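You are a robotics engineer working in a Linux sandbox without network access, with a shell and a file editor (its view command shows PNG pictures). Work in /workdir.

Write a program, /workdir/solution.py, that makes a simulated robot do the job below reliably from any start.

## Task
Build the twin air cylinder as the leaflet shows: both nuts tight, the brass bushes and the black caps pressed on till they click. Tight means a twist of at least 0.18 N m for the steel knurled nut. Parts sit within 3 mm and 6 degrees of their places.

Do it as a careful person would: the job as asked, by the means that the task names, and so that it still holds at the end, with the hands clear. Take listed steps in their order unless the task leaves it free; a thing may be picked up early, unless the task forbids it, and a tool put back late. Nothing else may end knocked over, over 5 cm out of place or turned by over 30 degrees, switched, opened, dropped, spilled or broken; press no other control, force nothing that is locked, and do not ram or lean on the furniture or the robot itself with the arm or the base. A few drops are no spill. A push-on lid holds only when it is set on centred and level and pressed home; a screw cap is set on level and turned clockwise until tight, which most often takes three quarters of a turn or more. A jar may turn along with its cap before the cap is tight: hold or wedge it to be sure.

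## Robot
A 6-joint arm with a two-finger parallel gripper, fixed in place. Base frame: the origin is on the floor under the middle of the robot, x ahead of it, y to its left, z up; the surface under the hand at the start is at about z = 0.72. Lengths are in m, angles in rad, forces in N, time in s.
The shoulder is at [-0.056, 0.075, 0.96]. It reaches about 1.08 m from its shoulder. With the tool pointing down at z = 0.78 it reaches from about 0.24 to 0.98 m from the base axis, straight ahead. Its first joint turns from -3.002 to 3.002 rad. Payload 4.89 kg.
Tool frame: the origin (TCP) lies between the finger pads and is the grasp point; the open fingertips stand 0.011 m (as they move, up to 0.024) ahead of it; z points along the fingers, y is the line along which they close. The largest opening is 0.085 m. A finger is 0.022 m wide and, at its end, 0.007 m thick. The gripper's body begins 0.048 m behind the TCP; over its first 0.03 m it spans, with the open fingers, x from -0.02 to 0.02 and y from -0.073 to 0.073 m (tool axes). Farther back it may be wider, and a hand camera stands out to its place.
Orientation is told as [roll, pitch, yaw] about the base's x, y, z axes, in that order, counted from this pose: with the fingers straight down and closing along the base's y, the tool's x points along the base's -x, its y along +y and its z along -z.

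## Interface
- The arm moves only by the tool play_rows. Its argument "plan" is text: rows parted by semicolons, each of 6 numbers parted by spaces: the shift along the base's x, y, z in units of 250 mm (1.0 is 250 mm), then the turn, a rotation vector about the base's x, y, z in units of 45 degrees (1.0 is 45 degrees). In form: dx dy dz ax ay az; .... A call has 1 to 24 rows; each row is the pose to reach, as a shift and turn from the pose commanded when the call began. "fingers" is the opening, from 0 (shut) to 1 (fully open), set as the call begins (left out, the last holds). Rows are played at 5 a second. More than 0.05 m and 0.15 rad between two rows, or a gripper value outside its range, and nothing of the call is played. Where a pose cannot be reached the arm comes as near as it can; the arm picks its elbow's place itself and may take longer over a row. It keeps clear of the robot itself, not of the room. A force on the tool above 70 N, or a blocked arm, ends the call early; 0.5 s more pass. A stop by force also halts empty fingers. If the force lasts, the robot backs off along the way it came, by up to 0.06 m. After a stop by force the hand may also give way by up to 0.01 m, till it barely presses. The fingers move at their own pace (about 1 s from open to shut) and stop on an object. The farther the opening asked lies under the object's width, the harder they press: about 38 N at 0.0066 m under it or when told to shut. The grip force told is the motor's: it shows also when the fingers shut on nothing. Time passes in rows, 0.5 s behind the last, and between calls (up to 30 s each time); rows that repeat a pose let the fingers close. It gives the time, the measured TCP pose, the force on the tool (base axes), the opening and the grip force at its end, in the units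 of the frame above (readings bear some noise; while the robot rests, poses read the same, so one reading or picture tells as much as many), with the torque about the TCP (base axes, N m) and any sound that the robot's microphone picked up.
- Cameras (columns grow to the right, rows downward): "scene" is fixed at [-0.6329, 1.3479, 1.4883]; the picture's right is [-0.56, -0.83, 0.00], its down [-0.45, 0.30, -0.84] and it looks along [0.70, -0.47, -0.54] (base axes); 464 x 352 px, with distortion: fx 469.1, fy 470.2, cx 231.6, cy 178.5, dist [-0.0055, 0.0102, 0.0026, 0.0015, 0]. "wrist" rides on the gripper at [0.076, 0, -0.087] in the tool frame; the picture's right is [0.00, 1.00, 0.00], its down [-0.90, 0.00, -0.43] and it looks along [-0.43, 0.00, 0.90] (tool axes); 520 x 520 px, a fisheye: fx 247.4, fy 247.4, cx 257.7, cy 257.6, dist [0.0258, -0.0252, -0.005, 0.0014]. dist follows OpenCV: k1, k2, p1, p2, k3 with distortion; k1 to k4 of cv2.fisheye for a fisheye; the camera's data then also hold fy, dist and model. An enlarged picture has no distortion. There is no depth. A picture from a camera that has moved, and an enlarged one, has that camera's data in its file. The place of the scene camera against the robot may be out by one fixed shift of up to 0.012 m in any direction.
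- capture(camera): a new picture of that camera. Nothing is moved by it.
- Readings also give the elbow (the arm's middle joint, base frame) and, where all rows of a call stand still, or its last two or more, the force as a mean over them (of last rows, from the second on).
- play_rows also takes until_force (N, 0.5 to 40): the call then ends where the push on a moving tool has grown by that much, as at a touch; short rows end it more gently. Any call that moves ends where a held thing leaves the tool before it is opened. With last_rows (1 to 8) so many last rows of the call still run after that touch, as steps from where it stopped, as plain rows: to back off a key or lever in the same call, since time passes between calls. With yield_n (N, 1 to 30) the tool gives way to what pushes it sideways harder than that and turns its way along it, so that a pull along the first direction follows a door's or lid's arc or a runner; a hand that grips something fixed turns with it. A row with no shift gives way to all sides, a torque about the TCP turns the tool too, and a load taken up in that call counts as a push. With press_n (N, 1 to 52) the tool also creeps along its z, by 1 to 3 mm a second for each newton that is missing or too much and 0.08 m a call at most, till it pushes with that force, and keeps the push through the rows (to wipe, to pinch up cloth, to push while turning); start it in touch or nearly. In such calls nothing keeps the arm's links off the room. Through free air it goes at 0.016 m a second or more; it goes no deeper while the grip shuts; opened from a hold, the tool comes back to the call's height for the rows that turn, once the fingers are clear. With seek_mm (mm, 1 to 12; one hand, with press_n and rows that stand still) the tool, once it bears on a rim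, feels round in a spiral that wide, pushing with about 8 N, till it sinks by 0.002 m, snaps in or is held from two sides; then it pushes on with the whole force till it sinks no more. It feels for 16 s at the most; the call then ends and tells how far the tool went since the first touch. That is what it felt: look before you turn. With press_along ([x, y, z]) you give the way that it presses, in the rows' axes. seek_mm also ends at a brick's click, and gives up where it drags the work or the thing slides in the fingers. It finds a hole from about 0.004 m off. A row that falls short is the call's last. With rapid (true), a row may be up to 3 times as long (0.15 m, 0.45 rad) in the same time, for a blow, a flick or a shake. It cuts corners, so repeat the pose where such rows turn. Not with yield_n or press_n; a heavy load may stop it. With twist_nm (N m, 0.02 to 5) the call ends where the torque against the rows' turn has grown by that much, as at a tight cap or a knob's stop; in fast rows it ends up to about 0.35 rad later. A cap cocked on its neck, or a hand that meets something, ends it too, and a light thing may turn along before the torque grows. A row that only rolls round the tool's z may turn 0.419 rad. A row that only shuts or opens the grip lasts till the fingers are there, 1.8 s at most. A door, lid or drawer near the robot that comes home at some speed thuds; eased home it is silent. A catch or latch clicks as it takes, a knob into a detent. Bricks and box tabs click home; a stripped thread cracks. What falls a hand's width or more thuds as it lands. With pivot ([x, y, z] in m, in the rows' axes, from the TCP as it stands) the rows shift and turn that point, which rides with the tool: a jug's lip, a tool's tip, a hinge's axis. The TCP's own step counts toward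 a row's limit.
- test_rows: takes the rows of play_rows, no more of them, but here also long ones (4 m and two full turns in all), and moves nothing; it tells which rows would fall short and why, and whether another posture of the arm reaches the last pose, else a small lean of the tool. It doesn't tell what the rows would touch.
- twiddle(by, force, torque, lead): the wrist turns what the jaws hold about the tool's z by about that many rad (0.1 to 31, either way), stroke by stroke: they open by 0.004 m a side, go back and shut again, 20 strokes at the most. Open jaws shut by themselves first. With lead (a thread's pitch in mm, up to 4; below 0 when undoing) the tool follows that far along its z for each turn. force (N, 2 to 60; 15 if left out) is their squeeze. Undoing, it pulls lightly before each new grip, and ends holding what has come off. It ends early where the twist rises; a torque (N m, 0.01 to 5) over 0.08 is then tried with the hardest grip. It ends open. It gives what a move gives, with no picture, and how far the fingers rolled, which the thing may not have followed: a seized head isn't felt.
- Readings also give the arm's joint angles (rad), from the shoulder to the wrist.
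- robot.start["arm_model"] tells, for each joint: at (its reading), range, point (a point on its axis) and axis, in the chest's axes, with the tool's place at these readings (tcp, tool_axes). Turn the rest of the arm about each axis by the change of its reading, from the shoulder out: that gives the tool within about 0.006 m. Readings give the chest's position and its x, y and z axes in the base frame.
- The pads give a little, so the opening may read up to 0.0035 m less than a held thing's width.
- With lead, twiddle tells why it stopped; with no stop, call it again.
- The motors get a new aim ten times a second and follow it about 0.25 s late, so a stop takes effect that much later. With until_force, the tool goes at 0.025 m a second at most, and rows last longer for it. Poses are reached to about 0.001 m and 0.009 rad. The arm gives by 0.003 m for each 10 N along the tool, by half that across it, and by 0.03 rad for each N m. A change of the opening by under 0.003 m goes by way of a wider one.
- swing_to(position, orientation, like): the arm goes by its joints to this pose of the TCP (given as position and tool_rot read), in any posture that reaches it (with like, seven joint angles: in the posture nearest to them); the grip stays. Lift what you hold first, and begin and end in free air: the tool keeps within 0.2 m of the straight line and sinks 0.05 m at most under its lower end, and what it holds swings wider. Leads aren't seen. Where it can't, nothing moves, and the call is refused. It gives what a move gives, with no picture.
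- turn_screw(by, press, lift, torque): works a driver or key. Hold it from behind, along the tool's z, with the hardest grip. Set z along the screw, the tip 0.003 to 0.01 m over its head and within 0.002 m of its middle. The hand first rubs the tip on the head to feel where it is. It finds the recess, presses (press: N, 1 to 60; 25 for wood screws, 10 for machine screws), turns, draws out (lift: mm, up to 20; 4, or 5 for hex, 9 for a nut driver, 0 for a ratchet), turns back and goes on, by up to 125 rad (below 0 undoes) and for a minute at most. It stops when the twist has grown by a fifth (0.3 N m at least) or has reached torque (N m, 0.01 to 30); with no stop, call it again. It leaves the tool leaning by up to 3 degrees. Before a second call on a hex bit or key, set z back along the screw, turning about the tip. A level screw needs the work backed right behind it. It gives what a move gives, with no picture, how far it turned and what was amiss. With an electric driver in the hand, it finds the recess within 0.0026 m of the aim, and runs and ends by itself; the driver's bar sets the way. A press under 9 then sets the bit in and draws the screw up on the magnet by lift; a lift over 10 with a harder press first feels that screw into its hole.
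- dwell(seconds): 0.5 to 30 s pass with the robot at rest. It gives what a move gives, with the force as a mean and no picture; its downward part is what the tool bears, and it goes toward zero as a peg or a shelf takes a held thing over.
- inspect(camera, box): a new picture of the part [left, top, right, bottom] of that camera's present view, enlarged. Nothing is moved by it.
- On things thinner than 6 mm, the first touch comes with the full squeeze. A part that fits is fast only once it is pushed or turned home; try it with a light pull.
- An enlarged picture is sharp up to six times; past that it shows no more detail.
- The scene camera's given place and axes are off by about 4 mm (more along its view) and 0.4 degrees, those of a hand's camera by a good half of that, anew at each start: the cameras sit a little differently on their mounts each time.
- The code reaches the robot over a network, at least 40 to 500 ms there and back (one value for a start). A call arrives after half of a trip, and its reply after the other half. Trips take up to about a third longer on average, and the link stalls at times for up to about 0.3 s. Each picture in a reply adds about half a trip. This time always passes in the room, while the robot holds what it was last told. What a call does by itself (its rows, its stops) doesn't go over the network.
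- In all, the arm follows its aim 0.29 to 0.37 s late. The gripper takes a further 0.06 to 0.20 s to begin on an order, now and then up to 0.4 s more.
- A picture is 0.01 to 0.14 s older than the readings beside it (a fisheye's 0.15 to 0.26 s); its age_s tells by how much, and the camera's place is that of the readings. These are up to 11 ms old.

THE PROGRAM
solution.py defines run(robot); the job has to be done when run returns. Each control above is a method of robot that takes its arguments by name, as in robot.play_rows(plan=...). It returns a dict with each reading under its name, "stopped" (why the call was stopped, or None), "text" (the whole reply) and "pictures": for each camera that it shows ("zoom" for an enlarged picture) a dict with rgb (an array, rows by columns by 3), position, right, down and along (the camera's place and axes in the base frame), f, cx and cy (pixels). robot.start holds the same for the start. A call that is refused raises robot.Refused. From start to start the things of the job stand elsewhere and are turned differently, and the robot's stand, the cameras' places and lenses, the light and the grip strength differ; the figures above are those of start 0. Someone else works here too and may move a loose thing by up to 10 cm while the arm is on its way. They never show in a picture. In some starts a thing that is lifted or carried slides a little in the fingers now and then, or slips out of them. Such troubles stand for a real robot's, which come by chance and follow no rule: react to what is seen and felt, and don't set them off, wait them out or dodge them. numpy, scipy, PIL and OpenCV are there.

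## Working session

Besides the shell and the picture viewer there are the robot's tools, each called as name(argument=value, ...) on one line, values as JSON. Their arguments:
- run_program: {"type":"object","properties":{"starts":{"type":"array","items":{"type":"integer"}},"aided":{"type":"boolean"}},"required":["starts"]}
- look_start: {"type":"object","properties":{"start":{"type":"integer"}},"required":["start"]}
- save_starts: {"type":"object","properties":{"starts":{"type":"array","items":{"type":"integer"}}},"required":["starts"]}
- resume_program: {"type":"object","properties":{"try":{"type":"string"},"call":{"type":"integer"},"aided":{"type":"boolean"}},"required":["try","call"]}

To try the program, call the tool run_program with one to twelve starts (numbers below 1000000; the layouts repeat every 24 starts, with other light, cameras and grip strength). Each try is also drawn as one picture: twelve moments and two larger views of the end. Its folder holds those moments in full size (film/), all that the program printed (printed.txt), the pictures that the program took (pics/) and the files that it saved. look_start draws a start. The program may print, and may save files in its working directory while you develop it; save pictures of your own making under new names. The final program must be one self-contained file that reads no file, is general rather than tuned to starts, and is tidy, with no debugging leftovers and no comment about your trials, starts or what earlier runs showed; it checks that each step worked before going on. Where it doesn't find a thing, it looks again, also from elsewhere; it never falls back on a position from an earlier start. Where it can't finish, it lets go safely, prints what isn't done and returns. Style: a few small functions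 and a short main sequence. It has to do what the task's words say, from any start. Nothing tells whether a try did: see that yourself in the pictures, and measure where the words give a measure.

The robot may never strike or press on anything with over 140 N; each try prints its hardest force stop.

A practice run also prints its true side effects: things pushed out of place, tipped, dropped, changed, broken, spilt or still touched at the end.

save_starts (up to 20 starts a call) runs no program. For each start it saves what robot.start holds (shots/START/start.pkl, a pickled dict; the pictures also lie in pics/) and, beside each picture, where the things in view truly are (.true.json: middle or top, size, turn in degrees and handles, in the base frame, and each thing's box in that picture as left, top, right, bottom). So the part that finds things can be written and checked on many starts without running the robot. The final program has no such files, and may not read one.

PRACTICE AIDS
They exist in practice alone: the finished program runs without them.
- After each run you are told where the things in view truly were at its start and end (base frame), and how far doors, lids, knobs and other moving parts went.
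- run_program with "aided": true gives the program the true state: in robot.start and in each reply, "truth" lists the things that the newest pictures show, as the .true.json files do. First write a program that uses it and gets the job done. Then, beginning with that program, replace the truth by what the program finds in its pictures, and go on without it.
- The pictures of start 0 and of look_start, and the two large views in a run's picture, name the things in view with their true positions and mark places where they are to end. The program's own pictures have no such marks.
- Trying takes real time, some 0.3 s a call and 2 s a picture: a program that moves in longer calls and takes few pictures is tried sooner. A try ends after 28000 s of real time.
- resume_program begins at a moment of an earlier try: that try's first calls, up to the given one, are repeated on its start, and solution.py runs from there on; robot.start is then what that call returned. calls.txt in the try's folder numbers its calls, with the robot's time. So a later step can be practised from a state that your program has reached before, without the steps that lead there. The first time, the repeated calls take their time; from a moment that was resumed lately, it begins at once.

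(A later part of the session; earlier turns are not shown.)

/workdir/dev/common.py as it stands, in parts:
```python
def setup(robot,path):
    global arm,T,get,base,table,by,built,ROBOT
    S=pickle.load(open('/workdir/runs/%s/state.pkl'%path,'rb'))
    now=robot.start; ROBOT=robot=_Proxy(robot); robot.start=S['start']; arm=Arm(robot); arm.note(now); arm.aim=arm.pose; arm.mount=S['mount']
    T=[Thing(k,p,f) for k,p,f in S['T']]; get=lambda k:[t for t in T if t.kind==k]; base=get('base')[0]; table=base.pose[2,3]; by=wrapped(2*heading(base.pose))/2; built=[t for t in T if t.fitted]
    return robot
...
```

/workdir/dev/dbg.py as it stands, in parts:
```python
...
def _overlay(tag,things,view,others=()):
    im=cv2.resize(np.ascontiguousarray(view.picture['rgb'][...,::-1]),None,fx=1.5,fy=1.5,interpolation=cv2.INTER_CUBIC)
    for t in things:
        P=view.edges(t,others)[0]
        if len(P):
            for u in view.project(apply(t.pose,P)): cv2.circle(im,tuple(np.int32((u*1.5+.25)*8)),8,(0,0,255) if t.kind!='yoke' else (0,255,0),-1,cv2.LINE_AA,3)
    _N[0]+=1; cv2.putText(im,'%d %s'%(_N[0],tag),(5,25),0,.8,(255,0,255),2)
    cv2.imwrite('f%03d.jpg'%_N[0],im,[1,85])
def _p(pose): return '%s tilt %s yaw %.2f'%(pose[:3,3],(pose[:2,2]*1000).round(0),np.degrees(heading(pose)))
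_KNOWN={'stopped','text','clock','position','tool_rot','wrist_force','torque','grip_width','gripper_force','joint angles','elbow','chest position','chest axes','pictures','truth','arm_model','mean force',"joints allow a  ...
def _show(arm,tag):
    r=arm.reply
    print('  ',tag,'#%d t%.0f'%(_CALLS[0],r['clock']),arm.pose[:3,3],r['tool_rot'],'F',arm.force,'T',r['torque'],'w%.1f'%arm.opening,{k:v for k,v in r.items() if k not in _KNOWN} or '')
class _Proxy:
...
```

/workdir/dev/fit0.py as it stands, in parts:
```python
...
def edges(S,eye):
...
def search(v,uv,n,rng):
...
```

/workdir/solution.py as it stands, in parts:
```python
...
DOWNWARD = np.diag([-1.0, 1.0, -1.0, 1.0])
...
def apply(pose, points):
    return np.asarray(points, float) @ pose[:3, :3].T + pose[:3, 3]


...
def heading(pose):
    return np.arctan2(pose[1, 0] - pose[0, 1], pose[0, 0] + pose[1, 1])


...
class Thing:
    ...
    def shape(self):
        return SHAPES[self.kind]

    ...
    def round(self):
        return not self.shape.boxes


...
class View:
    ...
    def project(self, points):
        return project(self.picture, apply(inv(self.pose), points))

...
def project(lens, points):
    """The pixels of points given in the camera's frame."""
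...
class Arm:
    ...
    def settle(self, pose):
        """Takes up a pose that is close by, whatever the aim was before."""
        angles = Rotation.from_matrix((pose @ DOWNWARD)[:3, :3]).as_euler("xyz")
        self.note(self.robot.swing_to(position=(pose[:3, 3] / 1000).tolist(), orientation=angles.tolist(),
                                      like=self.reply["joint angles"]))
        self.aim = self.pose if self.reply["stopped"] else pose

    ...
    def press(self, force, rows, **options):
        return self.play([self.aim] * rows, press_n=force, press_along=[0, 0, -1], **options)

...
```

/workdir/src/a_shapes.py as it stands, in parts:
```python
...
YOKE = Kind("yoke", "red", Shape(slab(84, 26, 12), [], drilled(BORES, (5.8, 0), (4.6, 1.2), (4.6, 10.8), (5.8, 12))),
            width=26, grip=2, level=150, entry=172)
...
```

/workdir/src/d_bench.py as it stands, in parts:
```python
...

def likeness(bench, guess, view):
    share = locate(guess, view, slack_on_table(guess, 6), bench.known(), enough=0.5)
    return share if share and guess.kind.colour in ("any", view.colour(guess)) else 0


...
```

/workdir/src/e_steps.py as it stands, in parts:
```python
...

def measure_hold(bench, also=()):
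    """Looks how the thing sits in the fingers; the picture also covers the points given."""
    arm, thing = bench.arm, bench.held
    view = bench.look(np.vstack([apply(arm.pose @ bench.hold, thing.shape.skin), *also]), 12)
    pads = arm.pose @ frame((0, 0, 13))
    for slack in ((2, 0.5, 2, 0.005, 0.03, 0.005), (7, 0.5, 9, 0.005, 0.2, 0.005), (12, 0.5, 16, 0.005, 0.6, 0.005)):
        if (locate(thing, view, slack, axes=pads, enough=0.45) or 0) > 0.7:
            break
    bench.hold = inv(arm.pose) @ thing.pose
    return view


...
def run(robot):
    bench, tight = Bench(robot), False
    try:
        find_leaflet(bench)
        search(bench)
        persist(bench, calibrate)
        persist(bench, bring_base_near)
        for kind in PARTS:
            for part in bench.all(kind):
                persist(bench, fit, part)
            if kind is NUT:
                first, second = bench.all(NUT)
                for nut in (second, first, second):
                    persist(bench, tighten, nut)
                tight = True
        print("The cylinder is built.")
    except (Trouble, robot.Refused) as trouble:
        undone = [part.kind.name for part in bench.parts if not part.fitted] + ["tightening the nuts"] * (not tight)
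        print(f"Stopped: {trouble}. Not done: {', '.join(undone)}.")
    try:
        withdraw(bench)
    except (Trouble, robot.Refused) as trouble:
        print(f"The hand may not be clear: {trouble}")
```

View /workdir/start0/pics/000_scene.png

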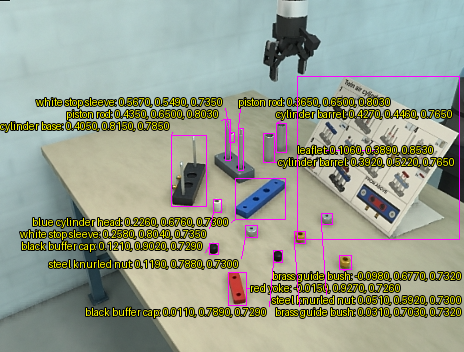

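```bash
cd /workdir && mkdir -p old/dev1 && mv dev/e?.py dev/dbg.py dev/common.py dev/b.sh dev/g?.py dev/fit0.py dev/lib0.py dev/*.png old/dev1/ && cat > dev/hooks.py <<'EOF'


# ======== dev hooks
import pickle, time, sys, os, traceback, functools
np.set_printoptions(precision=1,suppress=True,linewidth=250)
_LOG=open('log.txt','w',buffering=1); _S=dict(calls=0,pics=0,depth=0,clock=0,bench=None)
def _log(*a): print('#%d t%.0f'%(_S['calls'],_S['clock']),'  '*_S['depth'],*a,file=_LOG)
def _p(pose): return 'None' if pose is None else '%s tilt%s yaw%.1f'%(pose[:3,3],(pose[:2,2]*1000).round(0),np.degrees(heading(pose)))
def _overlay(tag,thing,view,others=(),before=None):
    im=np.ascontiguousarray(view.picture['rgb'][...,::-1]); k=640/max(im.shape[:2]); im=cv2.resize(im,None,fx=k,fy=k,interpolation=cv2.INTER_CUBIC)
    for t,c in ((before,(255,128,0)),(thing,(0,0,255) if thing.kind is not YOKE else (0,255,0))):
        if t is None: continue
        P=view.edges(t,[o for o in others if o is not thing])[0]
        if len(P):
            for u in view.project(apply(t.pose,P[::1+(t is before)*2])): cv2.circle(im,tuple(np.int32(((u+.5)*k-.5)*8)),7,c,-1,cv2.LINE_AA,3)
    _S['pics']+=1; cv2.putText(im,'%d #%d %s'%(_S['pics'],_S['calls'],tag),(5,22),0,.7,(255,0,255),2)
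    cv2.imwrite('f%03d.jpg'%_S['pics'],im,[1,80]); return 'f%03d'%_S['pics']
class _Proxy:
    def __init__(s,r,start=None): s._r=r; s.start=start or r.start; s.Refused=r.Refused
    def __getattr__(s,n):
        f=getattr(s._r,n)
        def g(**k):
            _S['calls']+=1
            try: r=f(**k)
            except Exception as e: _log('!!',n,repr(e)[:300]); raise
            _S['clock']=r.get('clock',_S['clock'])
            if n not in('capture','inspect'):
                o={a:(round(b,3) if isinstance(b,float) else b) for a,b in k.items() if a not in('plan','position','orientation','like','press_along')}
                _log('.',n[:4],k.get('plan','').count(';')+1,o or '',1000*np.array(r['position']),'j%.2f'%r['joint angles'][-1],'F',r.get('mean force',r['wrist_force']),'Tz',r['torque'][2],'w%.1f'%(1000*r['grip_width']),r.get('heard') or '',r.get('stopped') or '')
            return r
        return g
_locate=locate
def locate(thing,view,slack,others=(),axes=None,enough=0.55):
    before=Thing(thing.kind,thing.pose); share=_locate(thing,view,slack,others,axes,0.001); who=sys._getframe(1).f_code.co_name
    if who=='check': who=sys._getframe(2).f_code.co_name
    quiet=who in('<lambda>','calibrate','scan') or (who=='likeness' and (share or 0)<.5) or (who=='nut_gap' and (share or 0)>.7)
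    name='' if quiet else _overlay('%s %s %.2f'%(who,thing.kind.name,share or -1),thing,view,others,before)
    _log('see',who,thing.kind.name,None if share is None else '%.2f'%share,_p(thing.pose),'d',(thing.pose-before.pose)[:3,3],view.colour(thing) if who=='likeness' else '',name)
    if share is not None and share<enough: thing.pose=before.pose; return 0
    return share
def _wrap(name):
    f=globals().get(name)
    if f is None: return
    @functools.wraps(f)
    def g(*a,**k):
        _log('>',name,*[x.kind.name+('' if not x.seat else '%+d'%x.seat) for x in a if isinstance(x,Thing)],*[round(x,2) for x in a if isinstance(x,(int,float))]); _S['depth']+=1
        try: r=f(*a,**k)
        except Exception as e: _log('!',name,repr(e)); raise
        finally: _S['depth']-=1
        if isinstance(r,Grasp): _log('  grasp',_p(r.tool),'open%.0f'%r.opening,'via',_p(r.via))
        if name=='measure_hold': _log('  hold',_p(DOWNWARD@a[0].hold))
        if name=='adopt': _log('  at',_p(a[1].pose))
        return r
    globals()[name]=g
for _n in 'find_leaflet search scan adopt calibrate pick_up plan_grasp measure_hold let_go put_down bring_base_near check_assembly line_up sink press_till_click start_thread check_seated fit reach_for_nut run_down tighten recover withdraw drag_near inspect_work'.split(): _wrap(_n)
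def _things(b): return [b.leaflet,b.base,b.rack,*b.parts]
def _save(b):
    d={k:v for k,v in vars(b).items() if k not in('arm','leaflet','base','rack','parts','held','scene')}
    a={k:v for k,v in vars(b.arm).items() if k not in('robot','links','lens')}
    T=[{k:v for k,v in vars(t).items() if k not in('kind','view')} for t in _things(b)]
    _S.setdefault('states',{})[_S['calls']]=pickle.dumps((d,a,T,_things(b).index(b.held) if b.held else None))
    pickle.dump((b.arm.robot.start,_S['states']),open('state.pkl','wb'))
_persist=persist
def persist(bench,step,*a):
    _save(bench); _S['bench']=bench
    if _S.get('skip'):
        if _S['skip']>0: _S['skip']-=1; _S['persists']=_S.get('persists',0)+1; return
    _S['persists']=_S.get('persists',0)+1; bench._persists=_S['persists']; _save(bench)
    _log('== STEP',step.__name__,*[x.kind.name for x in a if isinstance(x,Thing)],'cpu%.0f'%time.process_time()); return _persist(bench,step,*a)
_recover=recover
def recover(bench,trouble): _save(bench); _log('TROUBLE',trouble); return _recover(bench,trouble)
_run=run; _Bench=Bench
def run(robot):
    global Bench
    if RESUME:
        start,states=pickle.load(open('/workdir/runs/%s/state.pkl'%RESUME[0],'rb')); now=robot.start; robot=_Proxy(robot,start)
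        def Bench(r):
            b=_Bench(r); d,a,T,h=pickle.loads(states[RESUME[1]]); vars(b).update(d); vars(b.arm).update(a)
            for t,v in zip(_things(b),T): vars(t).update(v)
            b.held=None if h is None else _things(b)[h]; _S['calls']=RESUME[1]; _S['skip']=b._persists-1; return b
        globals()['find_leaflet']=lambda b:0
    else: robot=_Proxy(robot)
    try: _run(robot)
    except Exception: _log(traceback.format_exc()); print(traceback.format_exc()[-700:])
    print('calls',_S['calls'],'clock %.0f'%_S['clock'],'cpu %.0f'%time.process_time())
EOF
cat > dev/b.sh <<'EOF'
#!/bin/bash
# b.sh final | b.sh | b.sh RUNFOLDER CALL
cd /workdir
python3 - "$@" <<'PY'
import sys,glob
a=sys.argv[1:]
t='\n\n\n'.join(open(f).read().strip('\n') for f in sorted(glob.glob('src/*.py')))+'\n'
if a!=['final']: t+=open('dev/hooks.py').read()+'RESUME=%r\n'%((a[0],int(a[1])) if a else None,)
open('solution.py','w').write(t); compile(t,'s','exec'); print(len(t.splitlines()),'lines')
PY
EOF
chmod +x dev/b.sh
python3 - <<'EOF'
import re
p='/workdir/src/e_steps.py'; t=open(p).read()
t=t.replace("        search(bench)\n        persist(bench, calibrate)","        persist(bench, search)\n        persist(bench, calibrate)")
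open(p,'w').write(t)
EOF
dev/b.sh
```

```text
1393 lines
```

run_program(starts=[6,16,19,23])

```text
start 6: the program ran to its end; ended at 768 s after 449 calls; force stops 0; side effects: none; picture: runs/016_start6/film.png
truly, at the start (base frame, m): cylinder base middle [0.628, 0.036, 0.785], turned 139.0 degrees; blue cylinder head middle [0.92, 0.009, 0.73], turned -33.0 degrees; red yoke middle [0.879, 0.218, 0.726], turned 12.0 degrees; cylinder barrel middle [0.385, 0.509, 0.765], turned 103.0 degrees; piston rod middle [0.576, 0.414, 0.803], turned -45.0 degrees; white stop sleeve middle [0.439, 0.449, 0.735], turned -130.0 degrees; cylinder barrel middle [0.743, 0.101, 0.765], turned -117.0 degrees; piston rod middle [0.626, 0.364, 0.803], turned -45.0 degrees; white stop sleeve middle [0.491, 0.096, 0.735], turned 88.0 degrees; steel knurled nut middle [0.81, 0.12, 0.73], turned 129.0 degrees; brass guide bush middle [0.646, 0.24, 0.732], turned 149.0 degrees; black buffer cap middle [0.798, 0.173, 0.729], turned -155.0 degrees; steel knurled nut middle [0.854, 0.333, 0.73], turned 117.0 degrees; brass guide bush middle [0.55, 0.161, 0.732], turned 20.0 degrees; black buffer cap middle [0.902, 0.139, 0.729], turned 94.0 degrees
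truly, at the end (base frame, m): cylinder base middle [0.628, 0.035, 0.785], turned 139.0 degrees; blue cylinder head middle [0.622, 0.029, 0.831], turned -41.0 degrees; red yoke middle [0.622, 0.029, 0.876], turned -41.0 degrees; cylinder barrel middle [0.642, 0.012, 0.781], turned 92.0 degrees; cylinder barrel middle [0.603, 0.045, 0.781], turned -113.0 degrees; steel knurled nut middle [0.565, 0.078, 0.851], turned -67.0 degrees; brass guide bush middle [0.603, 0.046, 0.841], turned 123.0 degrees; black buffer cap middle [0.642, 0.011, 0.892], turned -166.0 degrees; steel knurled nut middle [0.68, -0.021, 0.851], turned -38.0 degrees; brass guide bush middle [0.642, 0.012, 0.841], turned 9.0 degrees; black buffer cap middle [0.603, 0.046, 0.892], turned 83.0 degrees
Trying again: the yoke is not where it should be
The cylinder is built.
calls 449 clock 768 cpu 76

start 16: the program ran to its end; ended at 710 s after 438 calls; force stops 0; side effects: none; picture: runs/016_start16/film.png
truly, at the start (base frame, m): cylinder base middle [0.754, 0.413, 0.785], turned -107.0 degrees; blue cylinder head middle [0.817, 0.162, 0.73], turned -16.0 degrees; red yoke middle [0.902, 0.349, 0.726], turned -153.0 degrees; cylinder barrel middle [0.384, 0.685, 0.765], turned 79.0 degrees; piston rod middle [0.505, 0.555, 0.803], turned -45.0 degrees; white stop sleeve middle [0.582, 0.435, 0.735], turned 87.0 degrees; cylinder barrel middle [0.679, 0.552, 0.765], turned 77.0 degrees; piston rod middle [0.555, 0.506, 0.803], turned -45.0 degrees; white stop sleeve middle [0.639, 0.298, 0.735], turned 86.0 degrees; steel knurled nut middle [0.636, 0.221, 0.73], turned 161.0 degrees; brass guide bush middle [0.607, 0.151, 0.732], turned 64.0 degrees; black buffer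 cap middle [0.848, 0.278, 0.729], turned 62.0 degrees; steel knurled nut middle [0.88, 0.002, 0.73], turned -28.0 degrees; brass guide bush middle [0.482, 0.279, 0.732], turned -175.0 degrees; black buffer cap middle [0.907, 0.262, 0.729], turned 173.0 degrees
truly, at the end (base frame, m): cylinder base middle [0.754, 0.413, 0.785], turned -107.0 degrees; blue cylinder head middle [0.763, 0.411, 0.831], turned 73.0 degrees; red yoke middle [0.763, 0.411, 0.876], turned -107.0 degrees; cylinder barrel middle [0.755, 0.386, 0.781], turned 47.0 degrees; cylinder barrel middle [0.77, 0.436, 0.781], turned 59.0 degrees; steel knurled nut middle [0.74, 0.338, 0.851], turned 169.0 degrees; black buffer cap middle [0.755, 0.386, 0.892], turned 75.0 degrees; steel knurled nut middle [0.785, 0.483, 0.851], turned 56.0 degrees; brass guide bush middle [0.755, 0.386, 0.841], turned 168.0 degrees; black buffer cap middle [0.77, 0.436, 0.892], turned -175.0 degrees; leaflet middle [0.884, 0.609, 0.853], turned -48.0 degrees
The cylinder is built.
calls 438 clock 710 cpu 71

start 19: the program ran to its end; ended at 894 s after 482 calls; force stops 0; side effects: none; picture: runs/016_start19/film.png
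truly, at the start (base frame, m): cylinder base middle [0.296, 0.611, 0.785], turned 38.0 degrees; blue cylinder head middle [0.599, 0.597, 0.73], turned -44.0 degrees; red yoke middle [0.342, 0.468, 0.726], turned 67.0 degrees; cylinder barrel middle [0.033, 0.859, 0.765], turned 123.0 degrees; piston rod middle [0.293, 0.838, 0.803], turned -45.0 degrees; white stop sleeve middle [0.276, 0.719, 0.735], turned -162.0 degrees; cylinder barrel middle [0.195, 0.733, 0.765], turned -146.0 degrees; piston rod middle [0.343, 0.788, 0.803], turned -45.0 degrees; white stop sleeve middle [0.437, 0.682, 0.735], turned -73.0 degrees; steel knurled nut middle [0.564, 0.479, 0.73], turned -84.0 degrees; brass guide bush middle [0.622, 0.408, 0.732], turned -50.0 degrees; black buffer cap middle [0.489, 0.494, 0.729], turned -143.0 degrees; steel knurled nut middle [0.82, 0.379, 0.73], turned -168.0 degrees; brass guide bush middle [0.42, 0.216, 0.732], turned 110.0 degrees; black buffer cap middle [0.543, 0.167, 0.729], turned 54.0 degrees
truly, at the end (base frame, m): cylinder base middle [0.296, 0.61, 0.785], turned 38.0 degrees; blue cylinder head middle [0.29, 0.618, 0.831], turned 38.0 degrees; red yoke middle [0.29, 0.618, 0.876], turned 38.0 degrees; cylinder barrel middle [0.27, 0.601, 0.781], turned 161.0 degrees; cylinder barrel middle [0.311, 0.633, 0.781], turned -138.0 degrees; steel knurled nut middle [0.231, 0.57, 0.851], turned 158.0 degrees; brass guide bush middle [0.27, 0.602, 0.841], turned -12.0 degrees; black buffer cap middle [0.27, 0.602, 0.892], turned -120.0 degrees; steel knurled nut middle [0.35, 0.665, 0.851], turned 78.0 degrees; brass guide bush middle [0.311, 0.634, 0.841], turned 147.0 degrees; black buffer cap middle [0.311, 0.634, 0.892],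 turned 163.0 degrees; leaflet middle [0.615, 0.885, 0.853], turned -58.0 degrees
Trying again: the cap is not where it should be
The cylinder is built.
calls 482 clock 894 cpu 102

start 23: the program ran to its end; ended at 820 s after 444 calls; force stops 0; side effects: none; picture: runs/016_start23/film.png
truly, at the start (base frame, m): cylinder base middle [0.745, -0.121, 0.785], turned 89.0 degrees; blue cylinder head middle [0.546, 0.022, 0.73], turned 95.0 degrees; red yoke middle [0.605, 0.181, 0.726], turned 91.0 degrees; cylinder barrel middle [0.915, -0.162, 0.765], turned -52.0 degrees; piston rod middle [0.65, -0.335, 0.803], turned 90.0 degrees; white stop sleeve middle [0.87, -0.105, 0.735], turned 177.0 degrees; cylinder barrel middle [0.493, -0.353, 0.765], turned -137.0 degrees; piston rod middle [0.65, -0.265, 0.803], turned 90.0 degrees; white stop sleeve middle [0.762, -0.316, 0.735], turned 81.0 degrees; steel knurled nut middle [0.686, 0.254, 0.73], turned 1.0 degrees; brass guide bush middle [0.612, -0.11, 0.732], turned -79.0 degrees; black buffer cap middle [0.607, -0.059, 0.729], turned -164.0 degrees; steel knurled nut middle [0.67, 0.016, 0.73], turned -150.0 degrees; brass guide bush middle [0.694, 0.377, 0.732], turned 33.0 degrees; black buffer cap middle [0.77, 0.309, 0.729], turned -26.0 degrees; leaflet middle [0.376, 0.007, 0.853], turned 95.0 degrees
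truly, at the end (base frame, m): cylinder base middle [0.745, -0.121, 0.785], turned 89.0 degrees; blue cylinder head middle [0.737, -0.12, 0.831], turned 89.0 degrees; red yoke middle [0.737, -0.12, 0.876], turned 89.0 degrees; cylinder barrel middle [0.736, -0.146, 0.781], turned -38.0 degrees; cylinder barrel middle [0.737, -0.094, 0.781], turned -93.0 degrees; steel knurled nut middle [0.735, -0.196, 0.851], turned 163.0 degrees; brass guide bush middle [0.737, -0.094, 0.841], turned -80.0 degrees; black buffer cap middle [0.736, -0.146, 0.892], turned -165.0 degrees; steel knurled nut middle [0.738, -0.044, 0.851], turned -7.0 degrees; black buffer cap middle [0.737, -0.094, 0.892], turned -57.0 degrees; leaflet middle [0.376, 0.007, 0.853], turned 95.0 degrees
The cylinder is built.
calls 444 clock 820 cpu 66
```

View /workdir/runs/016_start6/film.png

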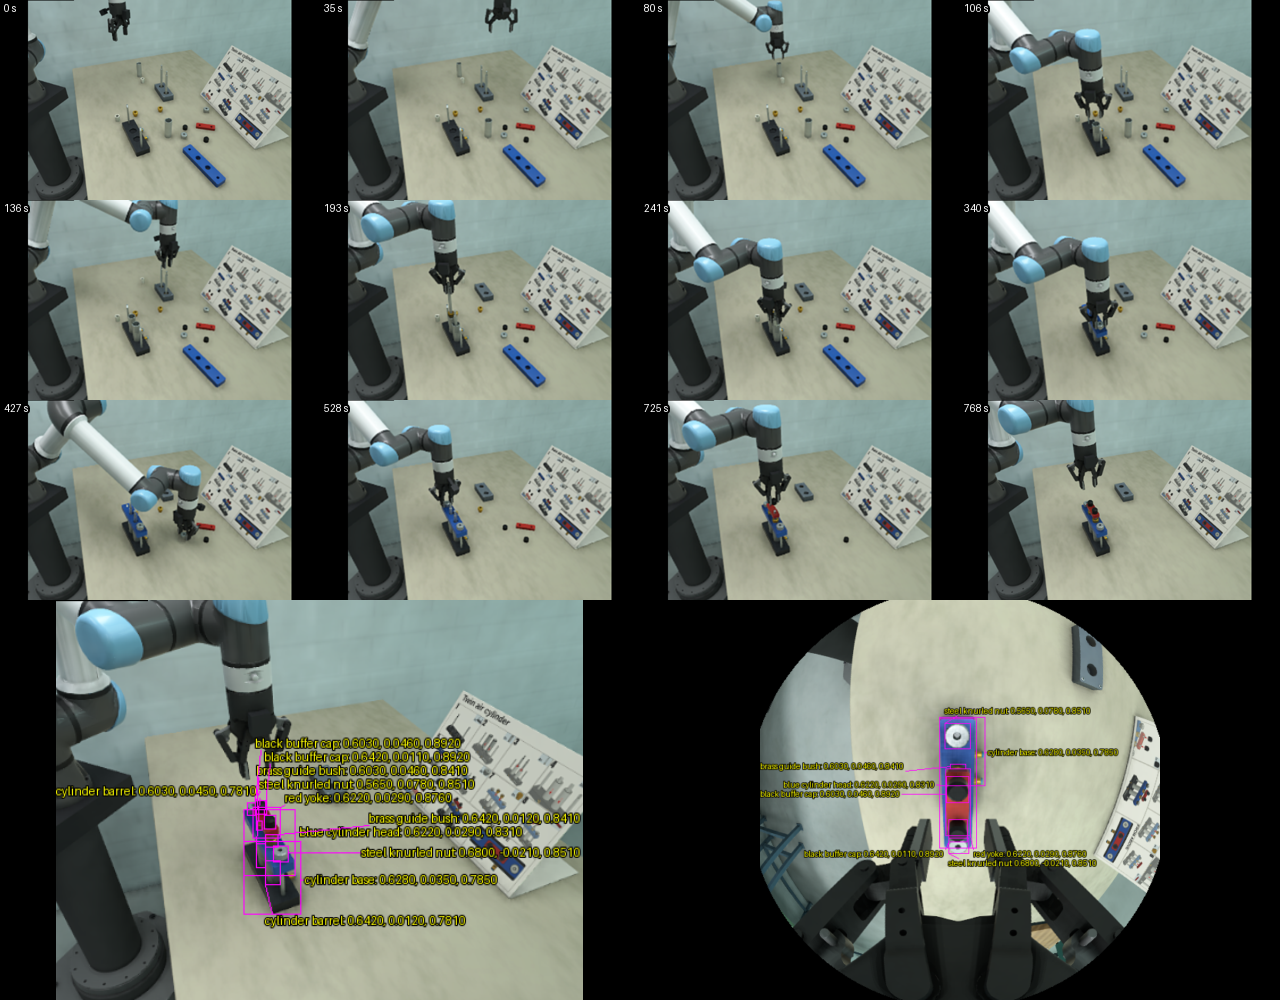

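```bash
cd /workdir && grep -v ' \. ' runs/016_start6/log.txt | cut -c1-170 | head -150
```

```text
#0 t0  > find_leaflet
#0 t0    see <lambda> leaflet 0.64 [921.  303.6 720. ] tilt[-588. -636.] yaw-42.7 d [-10.5   2.7   0. ]  
#0 t0    see <lambda> leaflet 0.26 [681.4 248.5 720. ] tilt[582. 641.] yaw137.8 d [1.9 7.5 0. ]  
#0 t0    see <lambda> leaflet 0.19 [1002.3  617.4  720. ] tilt[861.  89.] yaw95.9 d [-1.1 10.5  0. ]  
#0 t0    see <lambda> leaflet 0.23 [881.7 -21.1 720. ] tilt[421. 757.] yaw150.9 d [10.2 -4.   0. ]  
#0 t0    see <lambda> leaflet 0.20 [1064.7  336.9  720. ] tilt[816. 291.] yaw109.6 d [ 1.2 -0.   0. ]  
#0 t0    see <lambda> leaflet 0.19 [639.2 289.  720. ] tilt[648. 575.] yaw131.6 d [13.7  0.1  0. ]  
#0 t0  == STEP search cpu4
#0 t0  > search
#1 t9    > scan
#3 t9      see likeness rack 0.21 [408.5 494.9 720. ] tilt[0. 0.] yaw133.3 d [ 1.7 -3.1  0. ] pale 
#3 t9      see likeness cap 0.53 [441.4 441.5 720. ] tilt[0. 0.] yaw0.0 d [-0.7 -1.7  0. ] pale f001
#3 t9      see likeness cap 0.41 [436.4 459.3 720. ] tilt[0. 0.] yaw0.0 d [ 1.8 -3.5  0. ] pale 
#3 t9      see likeness barrel 0.75 [386.  508.6 720. ] tilt[0. 0.] yaw0.0 d [-2.   2.3  0. ] pale f002
#3 t9      see likeness sleeve 0.71 [439.7 448.3 720. ] tilt[0. 0.] yaw0.0 d [-0.8  0.5  0. ] pale f003
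#3 t9      see likeness nut 0.29 [443.3 443.5 720. ] tilt[0. 0.] yaw0.0 d [1.3 0.3 0. ] pale 
#3 t9      see likeness bush 0.44 [440.4 446.  720. ] tilt[0. 0.] yaw0.0 d [-1.7  1.3  0. ] pale 
#3 t9      see likeness barrel 0.22 [429.1 491.4 720. ] tilt[0. 0.] yaw0.0 d [ 3.6 -5.9  0. ] pale 
#3 t9      see likeness sleeve 0.23 [434.2 469.3 720. ] tilt[0. 0.] yaw0.0 d [-0.4  0.6  0. ] pale 
#3 t9      see likeness nut 0.26 [388.  472.7 720. ] tilt[0. 0.] yaw0.0 d [-0.1 -5.1  0. ] pale 
#3 t9      see likeness cap 0.26 [380.2 527.2 720. ] tilt[0. 0.] yaw0.0 d [-0.4  1.5  0. ] pale 
#3 t9      see likeness cap 0.32 [393.3 471.3 720. ] tilt[0. 0.] yaw0.0 d [-2.2 -6.5  0. ] pale 
#3 t9      see likeness nut 0.24 [434.9 461.8 720. ] tilt[0. 0.] yaw0.0 d [ 1.8 -4.   0. ] pale 
#3 t9      see likeness bush 0.31 [435.3 462.8 720. ] tilt[0. 0.] yaw0.0 d [ 0.7 -2.9  0. ] pale 
#3 t9      see likeness nut 0.26 [381.5 526.6 720. ] tilt[0. 0.] yaw0.0 d [-0.6 -0.7  0. ] pale 
#3 t9      see likeness barrel 0.23 [383.8 550.9 720. ] tilt[0. 0.] yaw0.0 d [ 0.3 -0.3  0. ] pale 
#3 t9      see likeness bush 0.36 [382.6 474.9 720. ] tilt[0. 0.] yaw0.0 d [-5.4 -4.4  0. ] pale 
#3 t9      see likeness sleeve 0.18 [392.5 483.5 720. ] tilt[0. 0.] yaw0.0 d [-0.  -0.3  0. ] pale 
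#3 t9      see likeness bush 0.27 [380.7 528.7 720. ] tilt[0. 0.] yaw0.0 d [ 0.2 -0.   0. ] pale 
#3 t9      see likeness sleeve 0.23 [380.8 528.2 720. ] tilt[0. 0.] yaw0.0 d [ 0.2 -0.5  0. ] pale 
#3 t9      > adopt barrel
#3 t9        at [386.  508.6 720. ] tilt[0. 0.] yaw0.0
#3 t9      > adopt sleeve
#3 t9        at [439.7 448.3 720. ] tilt[0. 0.] yaw0.0
#4 t9      see likeness cap 0.12 [ 98.1 262.6 720. ] tilt[0. 0.] yaw0.0 d [-0.4 -0.7  0. ] black 
#5 t9      see likeness cap 0.13 [208.  702.2 720. ] tilt[0. 0.] yaw0.0 d [-0.   0.9  0. ] pale 
#6 t20    > scan
#8 t20      see likeness rack 0.70 [602.8 387.9 720. ] tilt[0. 0.] yaw134.9 d [3.4 0.7 0. ] pale f004
#8 t20      see likeness barrel 0.22 [579.2 431.1 720. ] tilt[0. 0.] yaw0.0 d [ 3.2 -1.9  0. ] pale 
#8 t20      see likeness barrel 0.20 [621.7 390.1 720. ] tilt[0. 0.] yaw0.0 d [5.1 0.6 0. ] pale 
#8 t20      see likeness cap 0.32 [574.3 406.3 720. ] tilt[0. 0.] yaw0.0 d [ 1.2 -4.2  0. ] pale 
#8 t20      see likeness nut 0.41 [577.1 411.2 720. ] tilt[0. 0.] yaw0.0 d [-0.5 -0.7  0. ] brass 
#8 t20      see likeness bush 0.45 [577.5 413.3 720. ] tilt[0. 0.] yaw0.0 d [-0.1 -0.2  0. ] brass 
#8 t20      see likeness cap 0.26 [631.9 363.7 720. ] tilt[0. 0.] yaw0.0 d [ 0.3 -0.2  0. ] pale 
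#8 t20      see likeness nut 0.30 [627.6 359.8 720. ] tilt[0. 0.] yaw0.0 d [ 2.1 -4.2  0. ] pale 
#8 t20      > adopt rack
#8 t20        at [602.8 387.9 720. ] tilt[0. 0.] yaw134.9
#9 t20      see likeness sleeve 0.16 [448.  465.8 720. ] tilt[0. 0.] yaw0.0 d [-0.6 -0.1  0. ] pale 
#10 t20      see scan_rack piston rod 0.75 [627.3 363.2 725. ] tilt[0. 0.] yaw134.9 d [-0.1  0.1  0. ]  f005
#10 t20      > adopt piston rod
#10 t20        at [627.3 363.2 725. ] tilt[0. 0.] yaw134.9
#11 t20      see scan_rack piston rod 0.80 [577.3 413.1 725. ] tilt[0. 0.] yaw134.9 d [-0.8  0.4  0. ]  f006
#11 t20      > adopt piston rod
#11 t20        at [577.3 413.1 725. ] tilt[0. 0.] yaw134.9
#12 t30    > scan
#13 t30      see scan leaflet 0.87 [943.9 316.5 720. ] tilt[-590. -634.] yaw-43.0 d [22.9 12.8  0. ]  
#14 t30      see likeness yoke 0.89 [881.7 216.1 720. ] tilt[0. 0.] yaw12.1 d [-1.8  1.1  0. ] red f007
#14 t30      see likeness cap 0.44 [860.9 331.  720. ] tilt[0. 0.] yaw0.0 d [ 1.5 -1.   0. ] pale 
#14 t30      see likeness cap 0.52 [924.1 429.  720. ] tilt[0. 0.] yaw0.0 d [-1.4 -3.5  0. ] black f008
#14 t30      see likeness cap 0.37 [849.5 212.5 720. ] tilt[0. 0.] yaw0.0 d [-4.   0.6  0. ] red 
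#14 t30      see likeness nut 0.79 [855.9 331.8 720. ] tilt[0. 0.] yaw0.0 d [-2.1 -0.2  0. ] pale f009
#14 t30      see likeness bush 0.54 [854.9 332.  720. ] tilt[0. 0.] yaw0.0 d [-0.1  0.   0. ] pale f010
#14 t30      see likeness cap 0.27 [912.5 220.7 720. ] tilt[0. 0.] yaw0.0 d [ 8.  -1.8  0. ] red 
#14 t30      see likeness sleeve 0.28 [854.7 331.2 720. ] tilt[0. 0.] yaw0.0 d [ 1.2 -0.8  0. ] pale 
#14 t30      see likeness sleeve 0.20 [903.7 231.7 720. ] tilt[0. 0.] yaw0.0 d [2.3 3.2 0. ] red 
#14 t30      see likeness sleeve 0.22 [849.3 213.9 720. ] tilt[0. 0.] yaw0.0 d [ 0.3 -2.6  0. ] red 
#14 t30      see likeness bush 0.30 [848.2 214.4 720. ] tilt[0. 0.] yaw0.0 d [-2.3 -0.6  0. ] red 
#14 t30      see likeness barrel 0.44 [826.2 338.5 720. ] tilt[0. 0.] yaw0.0 d [-0.3 -1.   0. ] pale 
#14 t30      see likeness cap 0.44 [928.  464.6 720. ] tilt[0. 0.] yaw0.0 d [-2.   2.1  0. ] pale 
#14 t30      see likeness nut 0.35 [847.5 211.7 720. ] tilt[0. 0.] yaw0.0 d [-1.5 -0.3  0. ] red 
#14 t30      see likeness bush 0.21 [905.1 225.8 720. ] tilt[0. 0.] yaw0.0 d [2.1 0.4 0. ] red 
#14 t30      see likeness nut 0.30 [902.7 224.4 720. ] tilt[0. 0.] yaw0.0 d [-3.2 -1.1  0. ] red 
#14 t30      see likeness barrel 0.19 [822.8 241.6 720. ] tilt[0. 0.] yaw0.0 d [ 0.8 -0.4  0. ] red 
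#14 t30      > adopt yoke
#14 t30        at [881.7 216.1 720. ] tilt[0. 0.] yaw12.1
#14 t30      > adopt nut
#14 t30        at [855.9 331.8 720. ] tilt[0. 0.] yaw0.0
#15 t30      see likeness cap 0.43 [648.  241.6 720. ] tilt[0. 0.] yaw0.0 d [0.  4.1 0. ] pale 
#15 t30      see likeness bush 0.95 [647.1 239.3 720. ] tilt[0. 0.] yaw0.0 d [-0.9  1.8  0. ] pale f011
#15 t30      see likeness sleeve 0.35 [649.4 245.5 720. ] tilt[0. 0.] yaw0.0 d [-0.  5.  0.] brass 
#15 t30      see likeness nut 0.44 [647.  237.3 720. ] tilt[0. 0.] yaw0.0 d [ 0.5 -0.2  0. ] pale 
#15 t30      see likeness cap 0.32 [554.7 167.2 720. ] tilt[0. 0.] yaw0.0 d [-6.3 -5.8  0. ] brass 
#15 t30      see likeness barrel 0.32 [657.8 263.9 720. ] tilt[0. 0.] yaw0.0 d [-2.2 -3.6  0. ] pale 
#15 t30      see likeness sleeve 0.27 [560.8 177.1 720. ] tilt[0. 0.] yaw0.0 d [-3.1 -1.9  0. ] pale 
#16 t30      see likeness cap 0.42 [546.9 155.7 720. ] tilt[0. 0.] yaw0.0 d [-3.5 -0.8  0. ] pale 
#16 t30      see likeness cap 0.53 [485.2  87.  720. ] tilt[0. 0.] yaw0.0 d [-0.8 -0.5  0. ] pale f012
#16 t30      see likeness sleeve 0.35 [551.8 161.6 720. ] tilt[0. 0.] yaw0.0 d [-1.7 -0.8  0. ] pale 
#16 t30      see likeness bush 0.91 [550.6 159.5 720. ] tilt[0. 0.] yaw0.0 d [0.1 1.5 0. ] pale f013
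#16 t30      see likeness nut 0.49 [550.3 158.  720. ] tilt[0. 0.] yaw0.0 d [-0.1  1.5  0. ] brass 
#16 t30      see likeness sleeve 0.85 [491.   94.5 720. ] tilt[0. 0.] yaw0.0 d [-1.  1.  0.] pale f014
#16 t30      see likeness cap 0.31 [498.3 104.1 720. ] tilt[0. 0.] yaw0.0 d [ 1.8 -5.9  0. ] pale 
#16 t30      see likeness barrel 0.16 [537.  151.8 720. ] tilt[0. 0.] yaw0.0 d [-0.  -0.2  0. ] pale 
#16 t30      see likeness bush 0.48 [488.7  91.6 720. ] tilt[0. 0.] yaw0.0 d [-0.2  1.1  0. ] pale 
#16 t30      see likeness nut 0.28 [489.9  89.8 720. ] tilt[0. 0.] yaw0.0 d [3.9 2.3 0. ] pale 
#16 t30      see likeness barrel 0.22 [576.7 201.8 720. ] tilt[0. 0.] yaw0.0 d [-2.3  0.3  0. ] pale 
#16 t30      see likeness bush 0.23 [500.8 114.4 720. ] tilt[0. 0.] yaw0.0 d [-0.2 -0.1  0. ] pale 
#16 t30      see likeness sleeve 0.28 [504.9 113.1 720. ] tilt[0. 0.] yaw0.0 d [ 2.4 -4.4  0. ] pale 
#16 t30      see likeness nut 0.20 [497.9 111.5 720. ] tilt[0. 0.] yaw0.0 d [-0.1  0.   0. ] pale 
#16 t30      > adopt sleeve
#16 t30        at [491.   94.5 720. ] tilt[0. 0.] yaw0.0
#17 t30      see likeness cap 0.89 [799.3 171.3 720. ] tilt[0. 0.] yaw0.0 d [ 1.4 -1.7  0. ] black f015
#17 t30      see likeness barrel 0.24 [777.4 209.9 720. ] tilt[0. 0.] yaw0.0 d [-1.1 -0.6  0. ] pale 
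#17 t30      see likeness bush 0.36 [796.8 177.  720. ] tilt[0. 0.] yaw0.0 d [-1.2  2.5  0. ] black 
#17 t30      see likeness nut 0.41 [797.5 175.6 720. ] tilt[0. 0.] yaw0.0 d [-0.5 -0.4  0. ] black 
#17 t30      see likeness barrel 0.19 [738.1 155.4 720. ] tilt[0. 0.] yaw0.0 d [ 0.1 -1.1  0. ] pale 
#17 t30      > adopt cap
#17 t30        at [799.3 171.3 720. ] tilt[0. 0.] yaw0.0
#18 t42    > scan
#19 t42      see scan leaflet 0.70 [940.6 318.6 720. ] tilt[-596. -628.] yaw-43.5 d [-3.3  2.2  0. ]  
#20 t42      see likeness head 0.82 [921.6   7.2 720. ] tilt[0. 0.] yaw147.4 d [-2.6  2.   0. ] blue f016
#20 t42      see likeness cap 0.32 [900.1  19.5 720. ] tilt[0. 0.] yaw0.0 d [-0.9  0.1  0. ] blue 
#20 t42      see likeness cap 0.31 [945.4  -6.9 720. ] tilt[0. 0.] yaw0.0 d [1.  0.7 0. ] blue 
#20 t42      see likeness cap 0.56 [1031.4  296.   720. ] tilt[0. 0.] yaw0.0 d [-0.1  2.   0. ] pale f017
#20 t42      see likeness cap 0.89 [904.1 137.5 720. ] tilt[0. 0.] yaw0.0 d [ 0.1 -0.4  0. ] black f018
#20 t42      see likeness bush 0.50 [900.  138.4 720. ] tilt[0. 0.] yaw0.0 d [-2.5  0.5  0. ] black f019
#20 t42      see likeness bush 0.23 [898.3  19.4 720. ] tilt[0. 0.] yaw0.0 d [-1.2 -1.5  0. ] blue 
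#20 t42      see likeness nut 0.52 [900.1 136.  720. ] tilt[0. 0.] yaw0.0 d [-0.9 -1.9  0. ] black f020
#20 t42      see likeness bush 0.24 [938.8  -4.1 720. ] tilt[0. 0.] yaw0.0 d [-4.2  2.   0. ] blue 
#20 t42      see likeness barrel 0.32 [877.6 146.6 720. ] tilt[0. 0.] yaw0.0 d [-2.3  2.7  0. ] pale 
#20 t42      see likeness nut 0.24 [901.2  27.2 720. ] tilt[0. 0.] yaw0.0 d [1.7 6.3 0. ] blue 
#20 t42      see likeness nut 0.18 [946.9 -10.2 720. ] tilt[0. 0.] yaw0.0 d [ 2.4 -2.7  0. ] blue 
#20 t42      see likeness cap 0.14 [853.   48.5 720. ] tilt[0. 0.] yaw0.0 d [-4.5  0.6  0. ] blue 
#20 t42      see likeness cap 0.40 [977.7 352.2 720. ] tilt[0. 0.] yaw0.0 d [-2.8  2.8  0. ] blue 
#20 t42      see likeness cap 0.08 [987.2 -29.5 720. ] tilt[0. 0.] yaw0.0 d [0.7 5.1 0. ] blue 
#20 t42      see likeness barrel 0.34 [993.6 267.9 720. ] tilt[0. 0.] yaw0.0 d [-0.4 -0.5  0. ] blue 
#20 t42      > adopt cap
#20 t42        at [904.1 137.5 720. ] tilt[0. 0.] yaw0.0
#20 t42      > adopt head
#20 t42        at [921.6   7.2 720. ] tilt[0. 0.] yaw147.4
#21 t42      see likeness base 0.80 [623.1  27.  720. ] tilt[0. 0.] yaw139.1 d [-1.1 -2.1  0. ] pale f021
#21 t42      see likeness nut 0.76 [549.2 159.5 720. ] tilt[0. 0.] yaw0.0 d [-0.7  0.6  0. ] brass f022
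#21 t42      see likeness bush 0.95 [550.9 159.5 720. ] tilt[0. 0.] yaw0.0 d [-0.6  0.6  0. ] brass f023
#21 t42      see likeness barrel 0.56 [665.7  34.6 720. ] tilt[0. 0.] yaw0.0 d [-1.3  0.2  0. ] black f024
#21 t42      see likeness barrel 0.54 [632.7  63.2 720. ] tilt[0. 0.] yaw0.0 d [0.3 0.3 0. ] black f025
#21 t42      see likeness barrel 0.34 [591.7 163.6 720. ] tilt[0. 0.] yaw0.0 d [-0.2  3.1  0. ] brass 
#21 t42      see likeness bush 0.37 [642.8  12.7 720. ] tilt[0. 0.] yaw0.0 d [-4.7 -0.8  0. ] pale 
#21 t42      see likeness nut 0.46 [642.3   9.7 720. ] tilt[0. 0.] yaw0.0 d [-3.7 -3.7  0. ] pale 
#21 t42      > adopt bush
#21 t42        at [550.9 159.5 720. ] tilt[0. 0.] yaw0.0
#21 t42      > adopt base
#21 t42        at [623.1  27.  720. ] tilt[0. 0.] yaw139.1
#22 t42      see likeness nut 0.70 [810.7 118.7 720. ] tilt[0. 0.] yaw0.0 d [-1.8  1.8  0. ] pale f026
#22 t42      see likeness bush 0.43 [810.5 119.  720. ] tilt[0. 0.] yaw0.0 d [-2.   2.1  0. ] pale 
#22 t42      see likeness barrel 0.31 [805.9 125.4 720. ] tilt[0. 0.] yaw0.0 d [-0.6 -3.5  0. ] pale 
#22 t42      see likeness bush 0.24 [740.6  91.1 720. ] tilt[0. 0.] yaw0.0 d [-2.9 -1.8  0. ] black 
#22 t42      > adopt nut
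#22 t42        at [810.7 118.7 720. ] tilt[0. 0.] yaw0.0
#23 t42      see likeness bush 0.94 [646.8 239.6 720. ] tilt[0. 0.] yaw0.0 d [-0.7 -0.3  0. ] brass f027
#23 t42      see likeness barrel 0.24 [671.8 224.7 720. ] tilt[0. 0.] yaw0.0 d [ 0.3 -0.2  0. ] pale 
#23 t42      > adopt bush
```

```bash
cd /workdir && grep -v ' \. \|likeness' runs/016_start19/log.txt | cut -c1-150 | grep -B8 -A40 TROUBLE | head -80; echo; for s in 6 16 19 23; do grep 'see pick_up\|see measure_hold\|see check_seated\|see line_up\|see check_assembly' runs/016_start$s/log.txt | sed 's/piston //' | awk '{k=$4" "$5; a[k]=a[k]" "$6} END{for(k in a) print k, a[k]}' | sort > /tmp/s$s; done; paste -d'|' /tmp/s6 <(cut -d' ' -f3- /tmp/s16) <(cut -d' ' -f3- /tmp/s19) <(cut -d' ' -f3- /tmp/s23)
```

```text
#454 t840  == STEP fit cap cpu97
#454 t840  > fit cap+26
#454 t840    > pick_up cap+26
#454 t840      > plan_grasp cap+26
#454 t840        grasp [542.1 168.1 747.8] tilt[0. 0.] yaw0.0 open36 via None
#456 t846      see pick_up cap 0.02 [541.5 168.1 719.9] tilt[0. 0.] yaw0.0 d [-0.7  0.1  0. ]  f097
#456 t846      ! pick_up Lost('the cap is not where it should be')
#456 t846    ! fit Lost('the cap is not where it should be')
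#456 t846  TROUBLE the cap is not where it should be
#456 t846  > recover
#458 t852    > search
#459 t856      > scan
#461 t856        > adopt cap
#461 t856          at [483.8 143.  719.9] tilt[0. 0.] yaw0.0
#461 t856  > fit cap+26
#461 t856    > pick_up cap+26
#461 t856      > plan_grasp cap+26
#461 t856        grasp [483.8 143.  747.8] tilt[0. 0.] yaw0.0 open36 via None
#463 t863      see pick_up cap 0.92 [484.3 142.7 719.9] tilt[0. 0.] yaw0.0 d [ 0.5 -0.3  0. ]  f099
#467 t870      grasp [483.8 143.  747.8] tilt[0. 0.] yaw0.0 open36 via None
#468 t872    > line_up cap+26 162
#469 t877      > check_assembly
#470 t877        see check_assembly head 0.87 [290.5 618.  820.9] tilt[0. 0.] yaw38.0 d [-0.1 -0.1  0. ]  f100
#470 t877      > measure_hold
#471 t877        see measure_hold cap 0.76 [310.9 634.7 926.5] tilt[ 3. -4.] yaw-142.3 d [-0.1 -0.3 -0.4]  f101
#471 t877        hold [  0.7   0.2 -28.2] tilt[-1. -6.] yaw-0.2
#471 t877      see line_up piston rod 0.88 [311.  633.8 735.9] tilt[0. 0.] yaw38.0 d [ 0.  -0.2  0. ]  f102
#473 t881    > sink cap+26 162
#476 t885    > press_till_click cap+26
#476 t885    > let_go 182
#478 t889    > check_seated cap+26 162
#480 t890      see check_seated cap 0.95 [310.6 633.4 881.8] tilt[0. 0.] yaw38.0 d [-0.4 -0.6 -0.1]  f103
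#480 t890  > withdraw

check_assembly base  0.75 0.79 0.78 0.80 0.85 0.84 0.87| 0.81 0.81 0.87 0.88 0.89 0.85 0.92| 0.68 0.76 0.74 0.79 0.78 0.80 0.82| 0.83 0.82 0.85 0.89 0.85 0.85 0.73
check_assembly head  0.81 0.86 0.79 0.87 0.91 0.96 0.90| 0.84 0.85 0.91 0.93 1.00 0.89 0.93| 0.84 0.80 0.78 0.92 0.91 0.89 0.87| 0.87 0.77 0.79 0.85 0.92 0.90 0.98
check_seated barrel  0.87 0.84| 0.87 0.89| 0.85 0.83| 0.87 0.86
check_seated bush  0.95 0.95| 0.98 0.98| 0.95 0.95| 0.95 0.94
check_seated cap  0.95 0.91| 0.95 0.93| 0.96 0.95| 0.94 0.92
check_seated head  0.85| 0.85| 0.84| 0.83
check_seated nut  0.78 0.86| 0.89 0.91| 0.89 0.85| 0.78 0.90
check_seated rod  0.85 0.88| 0.91 0.90| 0.89 0.90| 0.88 0.88
check_seated sleeve  0.20 0.13| 0.14 0.18| 0.18 0.12| 0.24 0.27
check_seated yoke  0.88| 0.92| 0.87| 0.89
line_up barrel  0.79 0.77| 0.78 0.77| 0.82 0.78| 0.75 0.76
line_up rod  0.89 0.79 0.85 0.84 None 0.56 0.91 0.93| 0.89 0.84 0.87 0.90 0.76 None 0.93 0.86| 0.88 0.92 0.85 0.88 0.63 None 0.93 0.88| 0.90 0.84 0.90 0.88 0.65 None 0.87 0.92
measure_hold barrel  0.89 0.83| 0.87 0.88| 0.85 0.84| 0.87 0.85
measure_hold bush  0.86 0.89| 0.93 0.90| 0.87 0.85| 0.88 0.86
measure_hold cap  0.81 0.85| 0.86 0.91| 0.82 0.76| 0.86 0.89
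measure_hold head  0.86| 0.86| 0.82| 0.79
measure_hold nut  0.85 0.86| 0.90 0.84| 0.89 0.81| 0.87 0.92
measure_hold rod  0.74 0.73| 0.75 0.72| 0.71 0.71| 0.72 0.73
measure_hold sleeve  0.80 0.75| 0.81 0.75| 0.76 0.79| 0.87 0.77
measure_hold yoke  0.93| 0.92| 0.91| 0.94
pick_up barrel  0.80 0.79| 0.83 0.71| 0.56 0.67| 0.71 0.82
pick_up bush  0.91 0.96| 0.90 0.92| 0.95 0.93| 0.97 0.97
pick_up cap  0.95 0.97| 0.97 0.96| 0.93 0.02 0.92| 0.95 0.96
pick_up head  0.89| 0.90| 0.90| 0.85
pick_up nut  0.87 0.86| 0.84 0.91| 0.87 0.86| 0.89 0.86
pick_up rod  0.87 0.87| 0.90 0.92| 0.87 0.78| 0.89 0.90
pick_up sleeve  0.97 0.93| 0.95 0.98| 0.93 0.95| 0.95 0.93
pick_up yoke  0.01 0.96| 0.94| 0.92| 0.97
```

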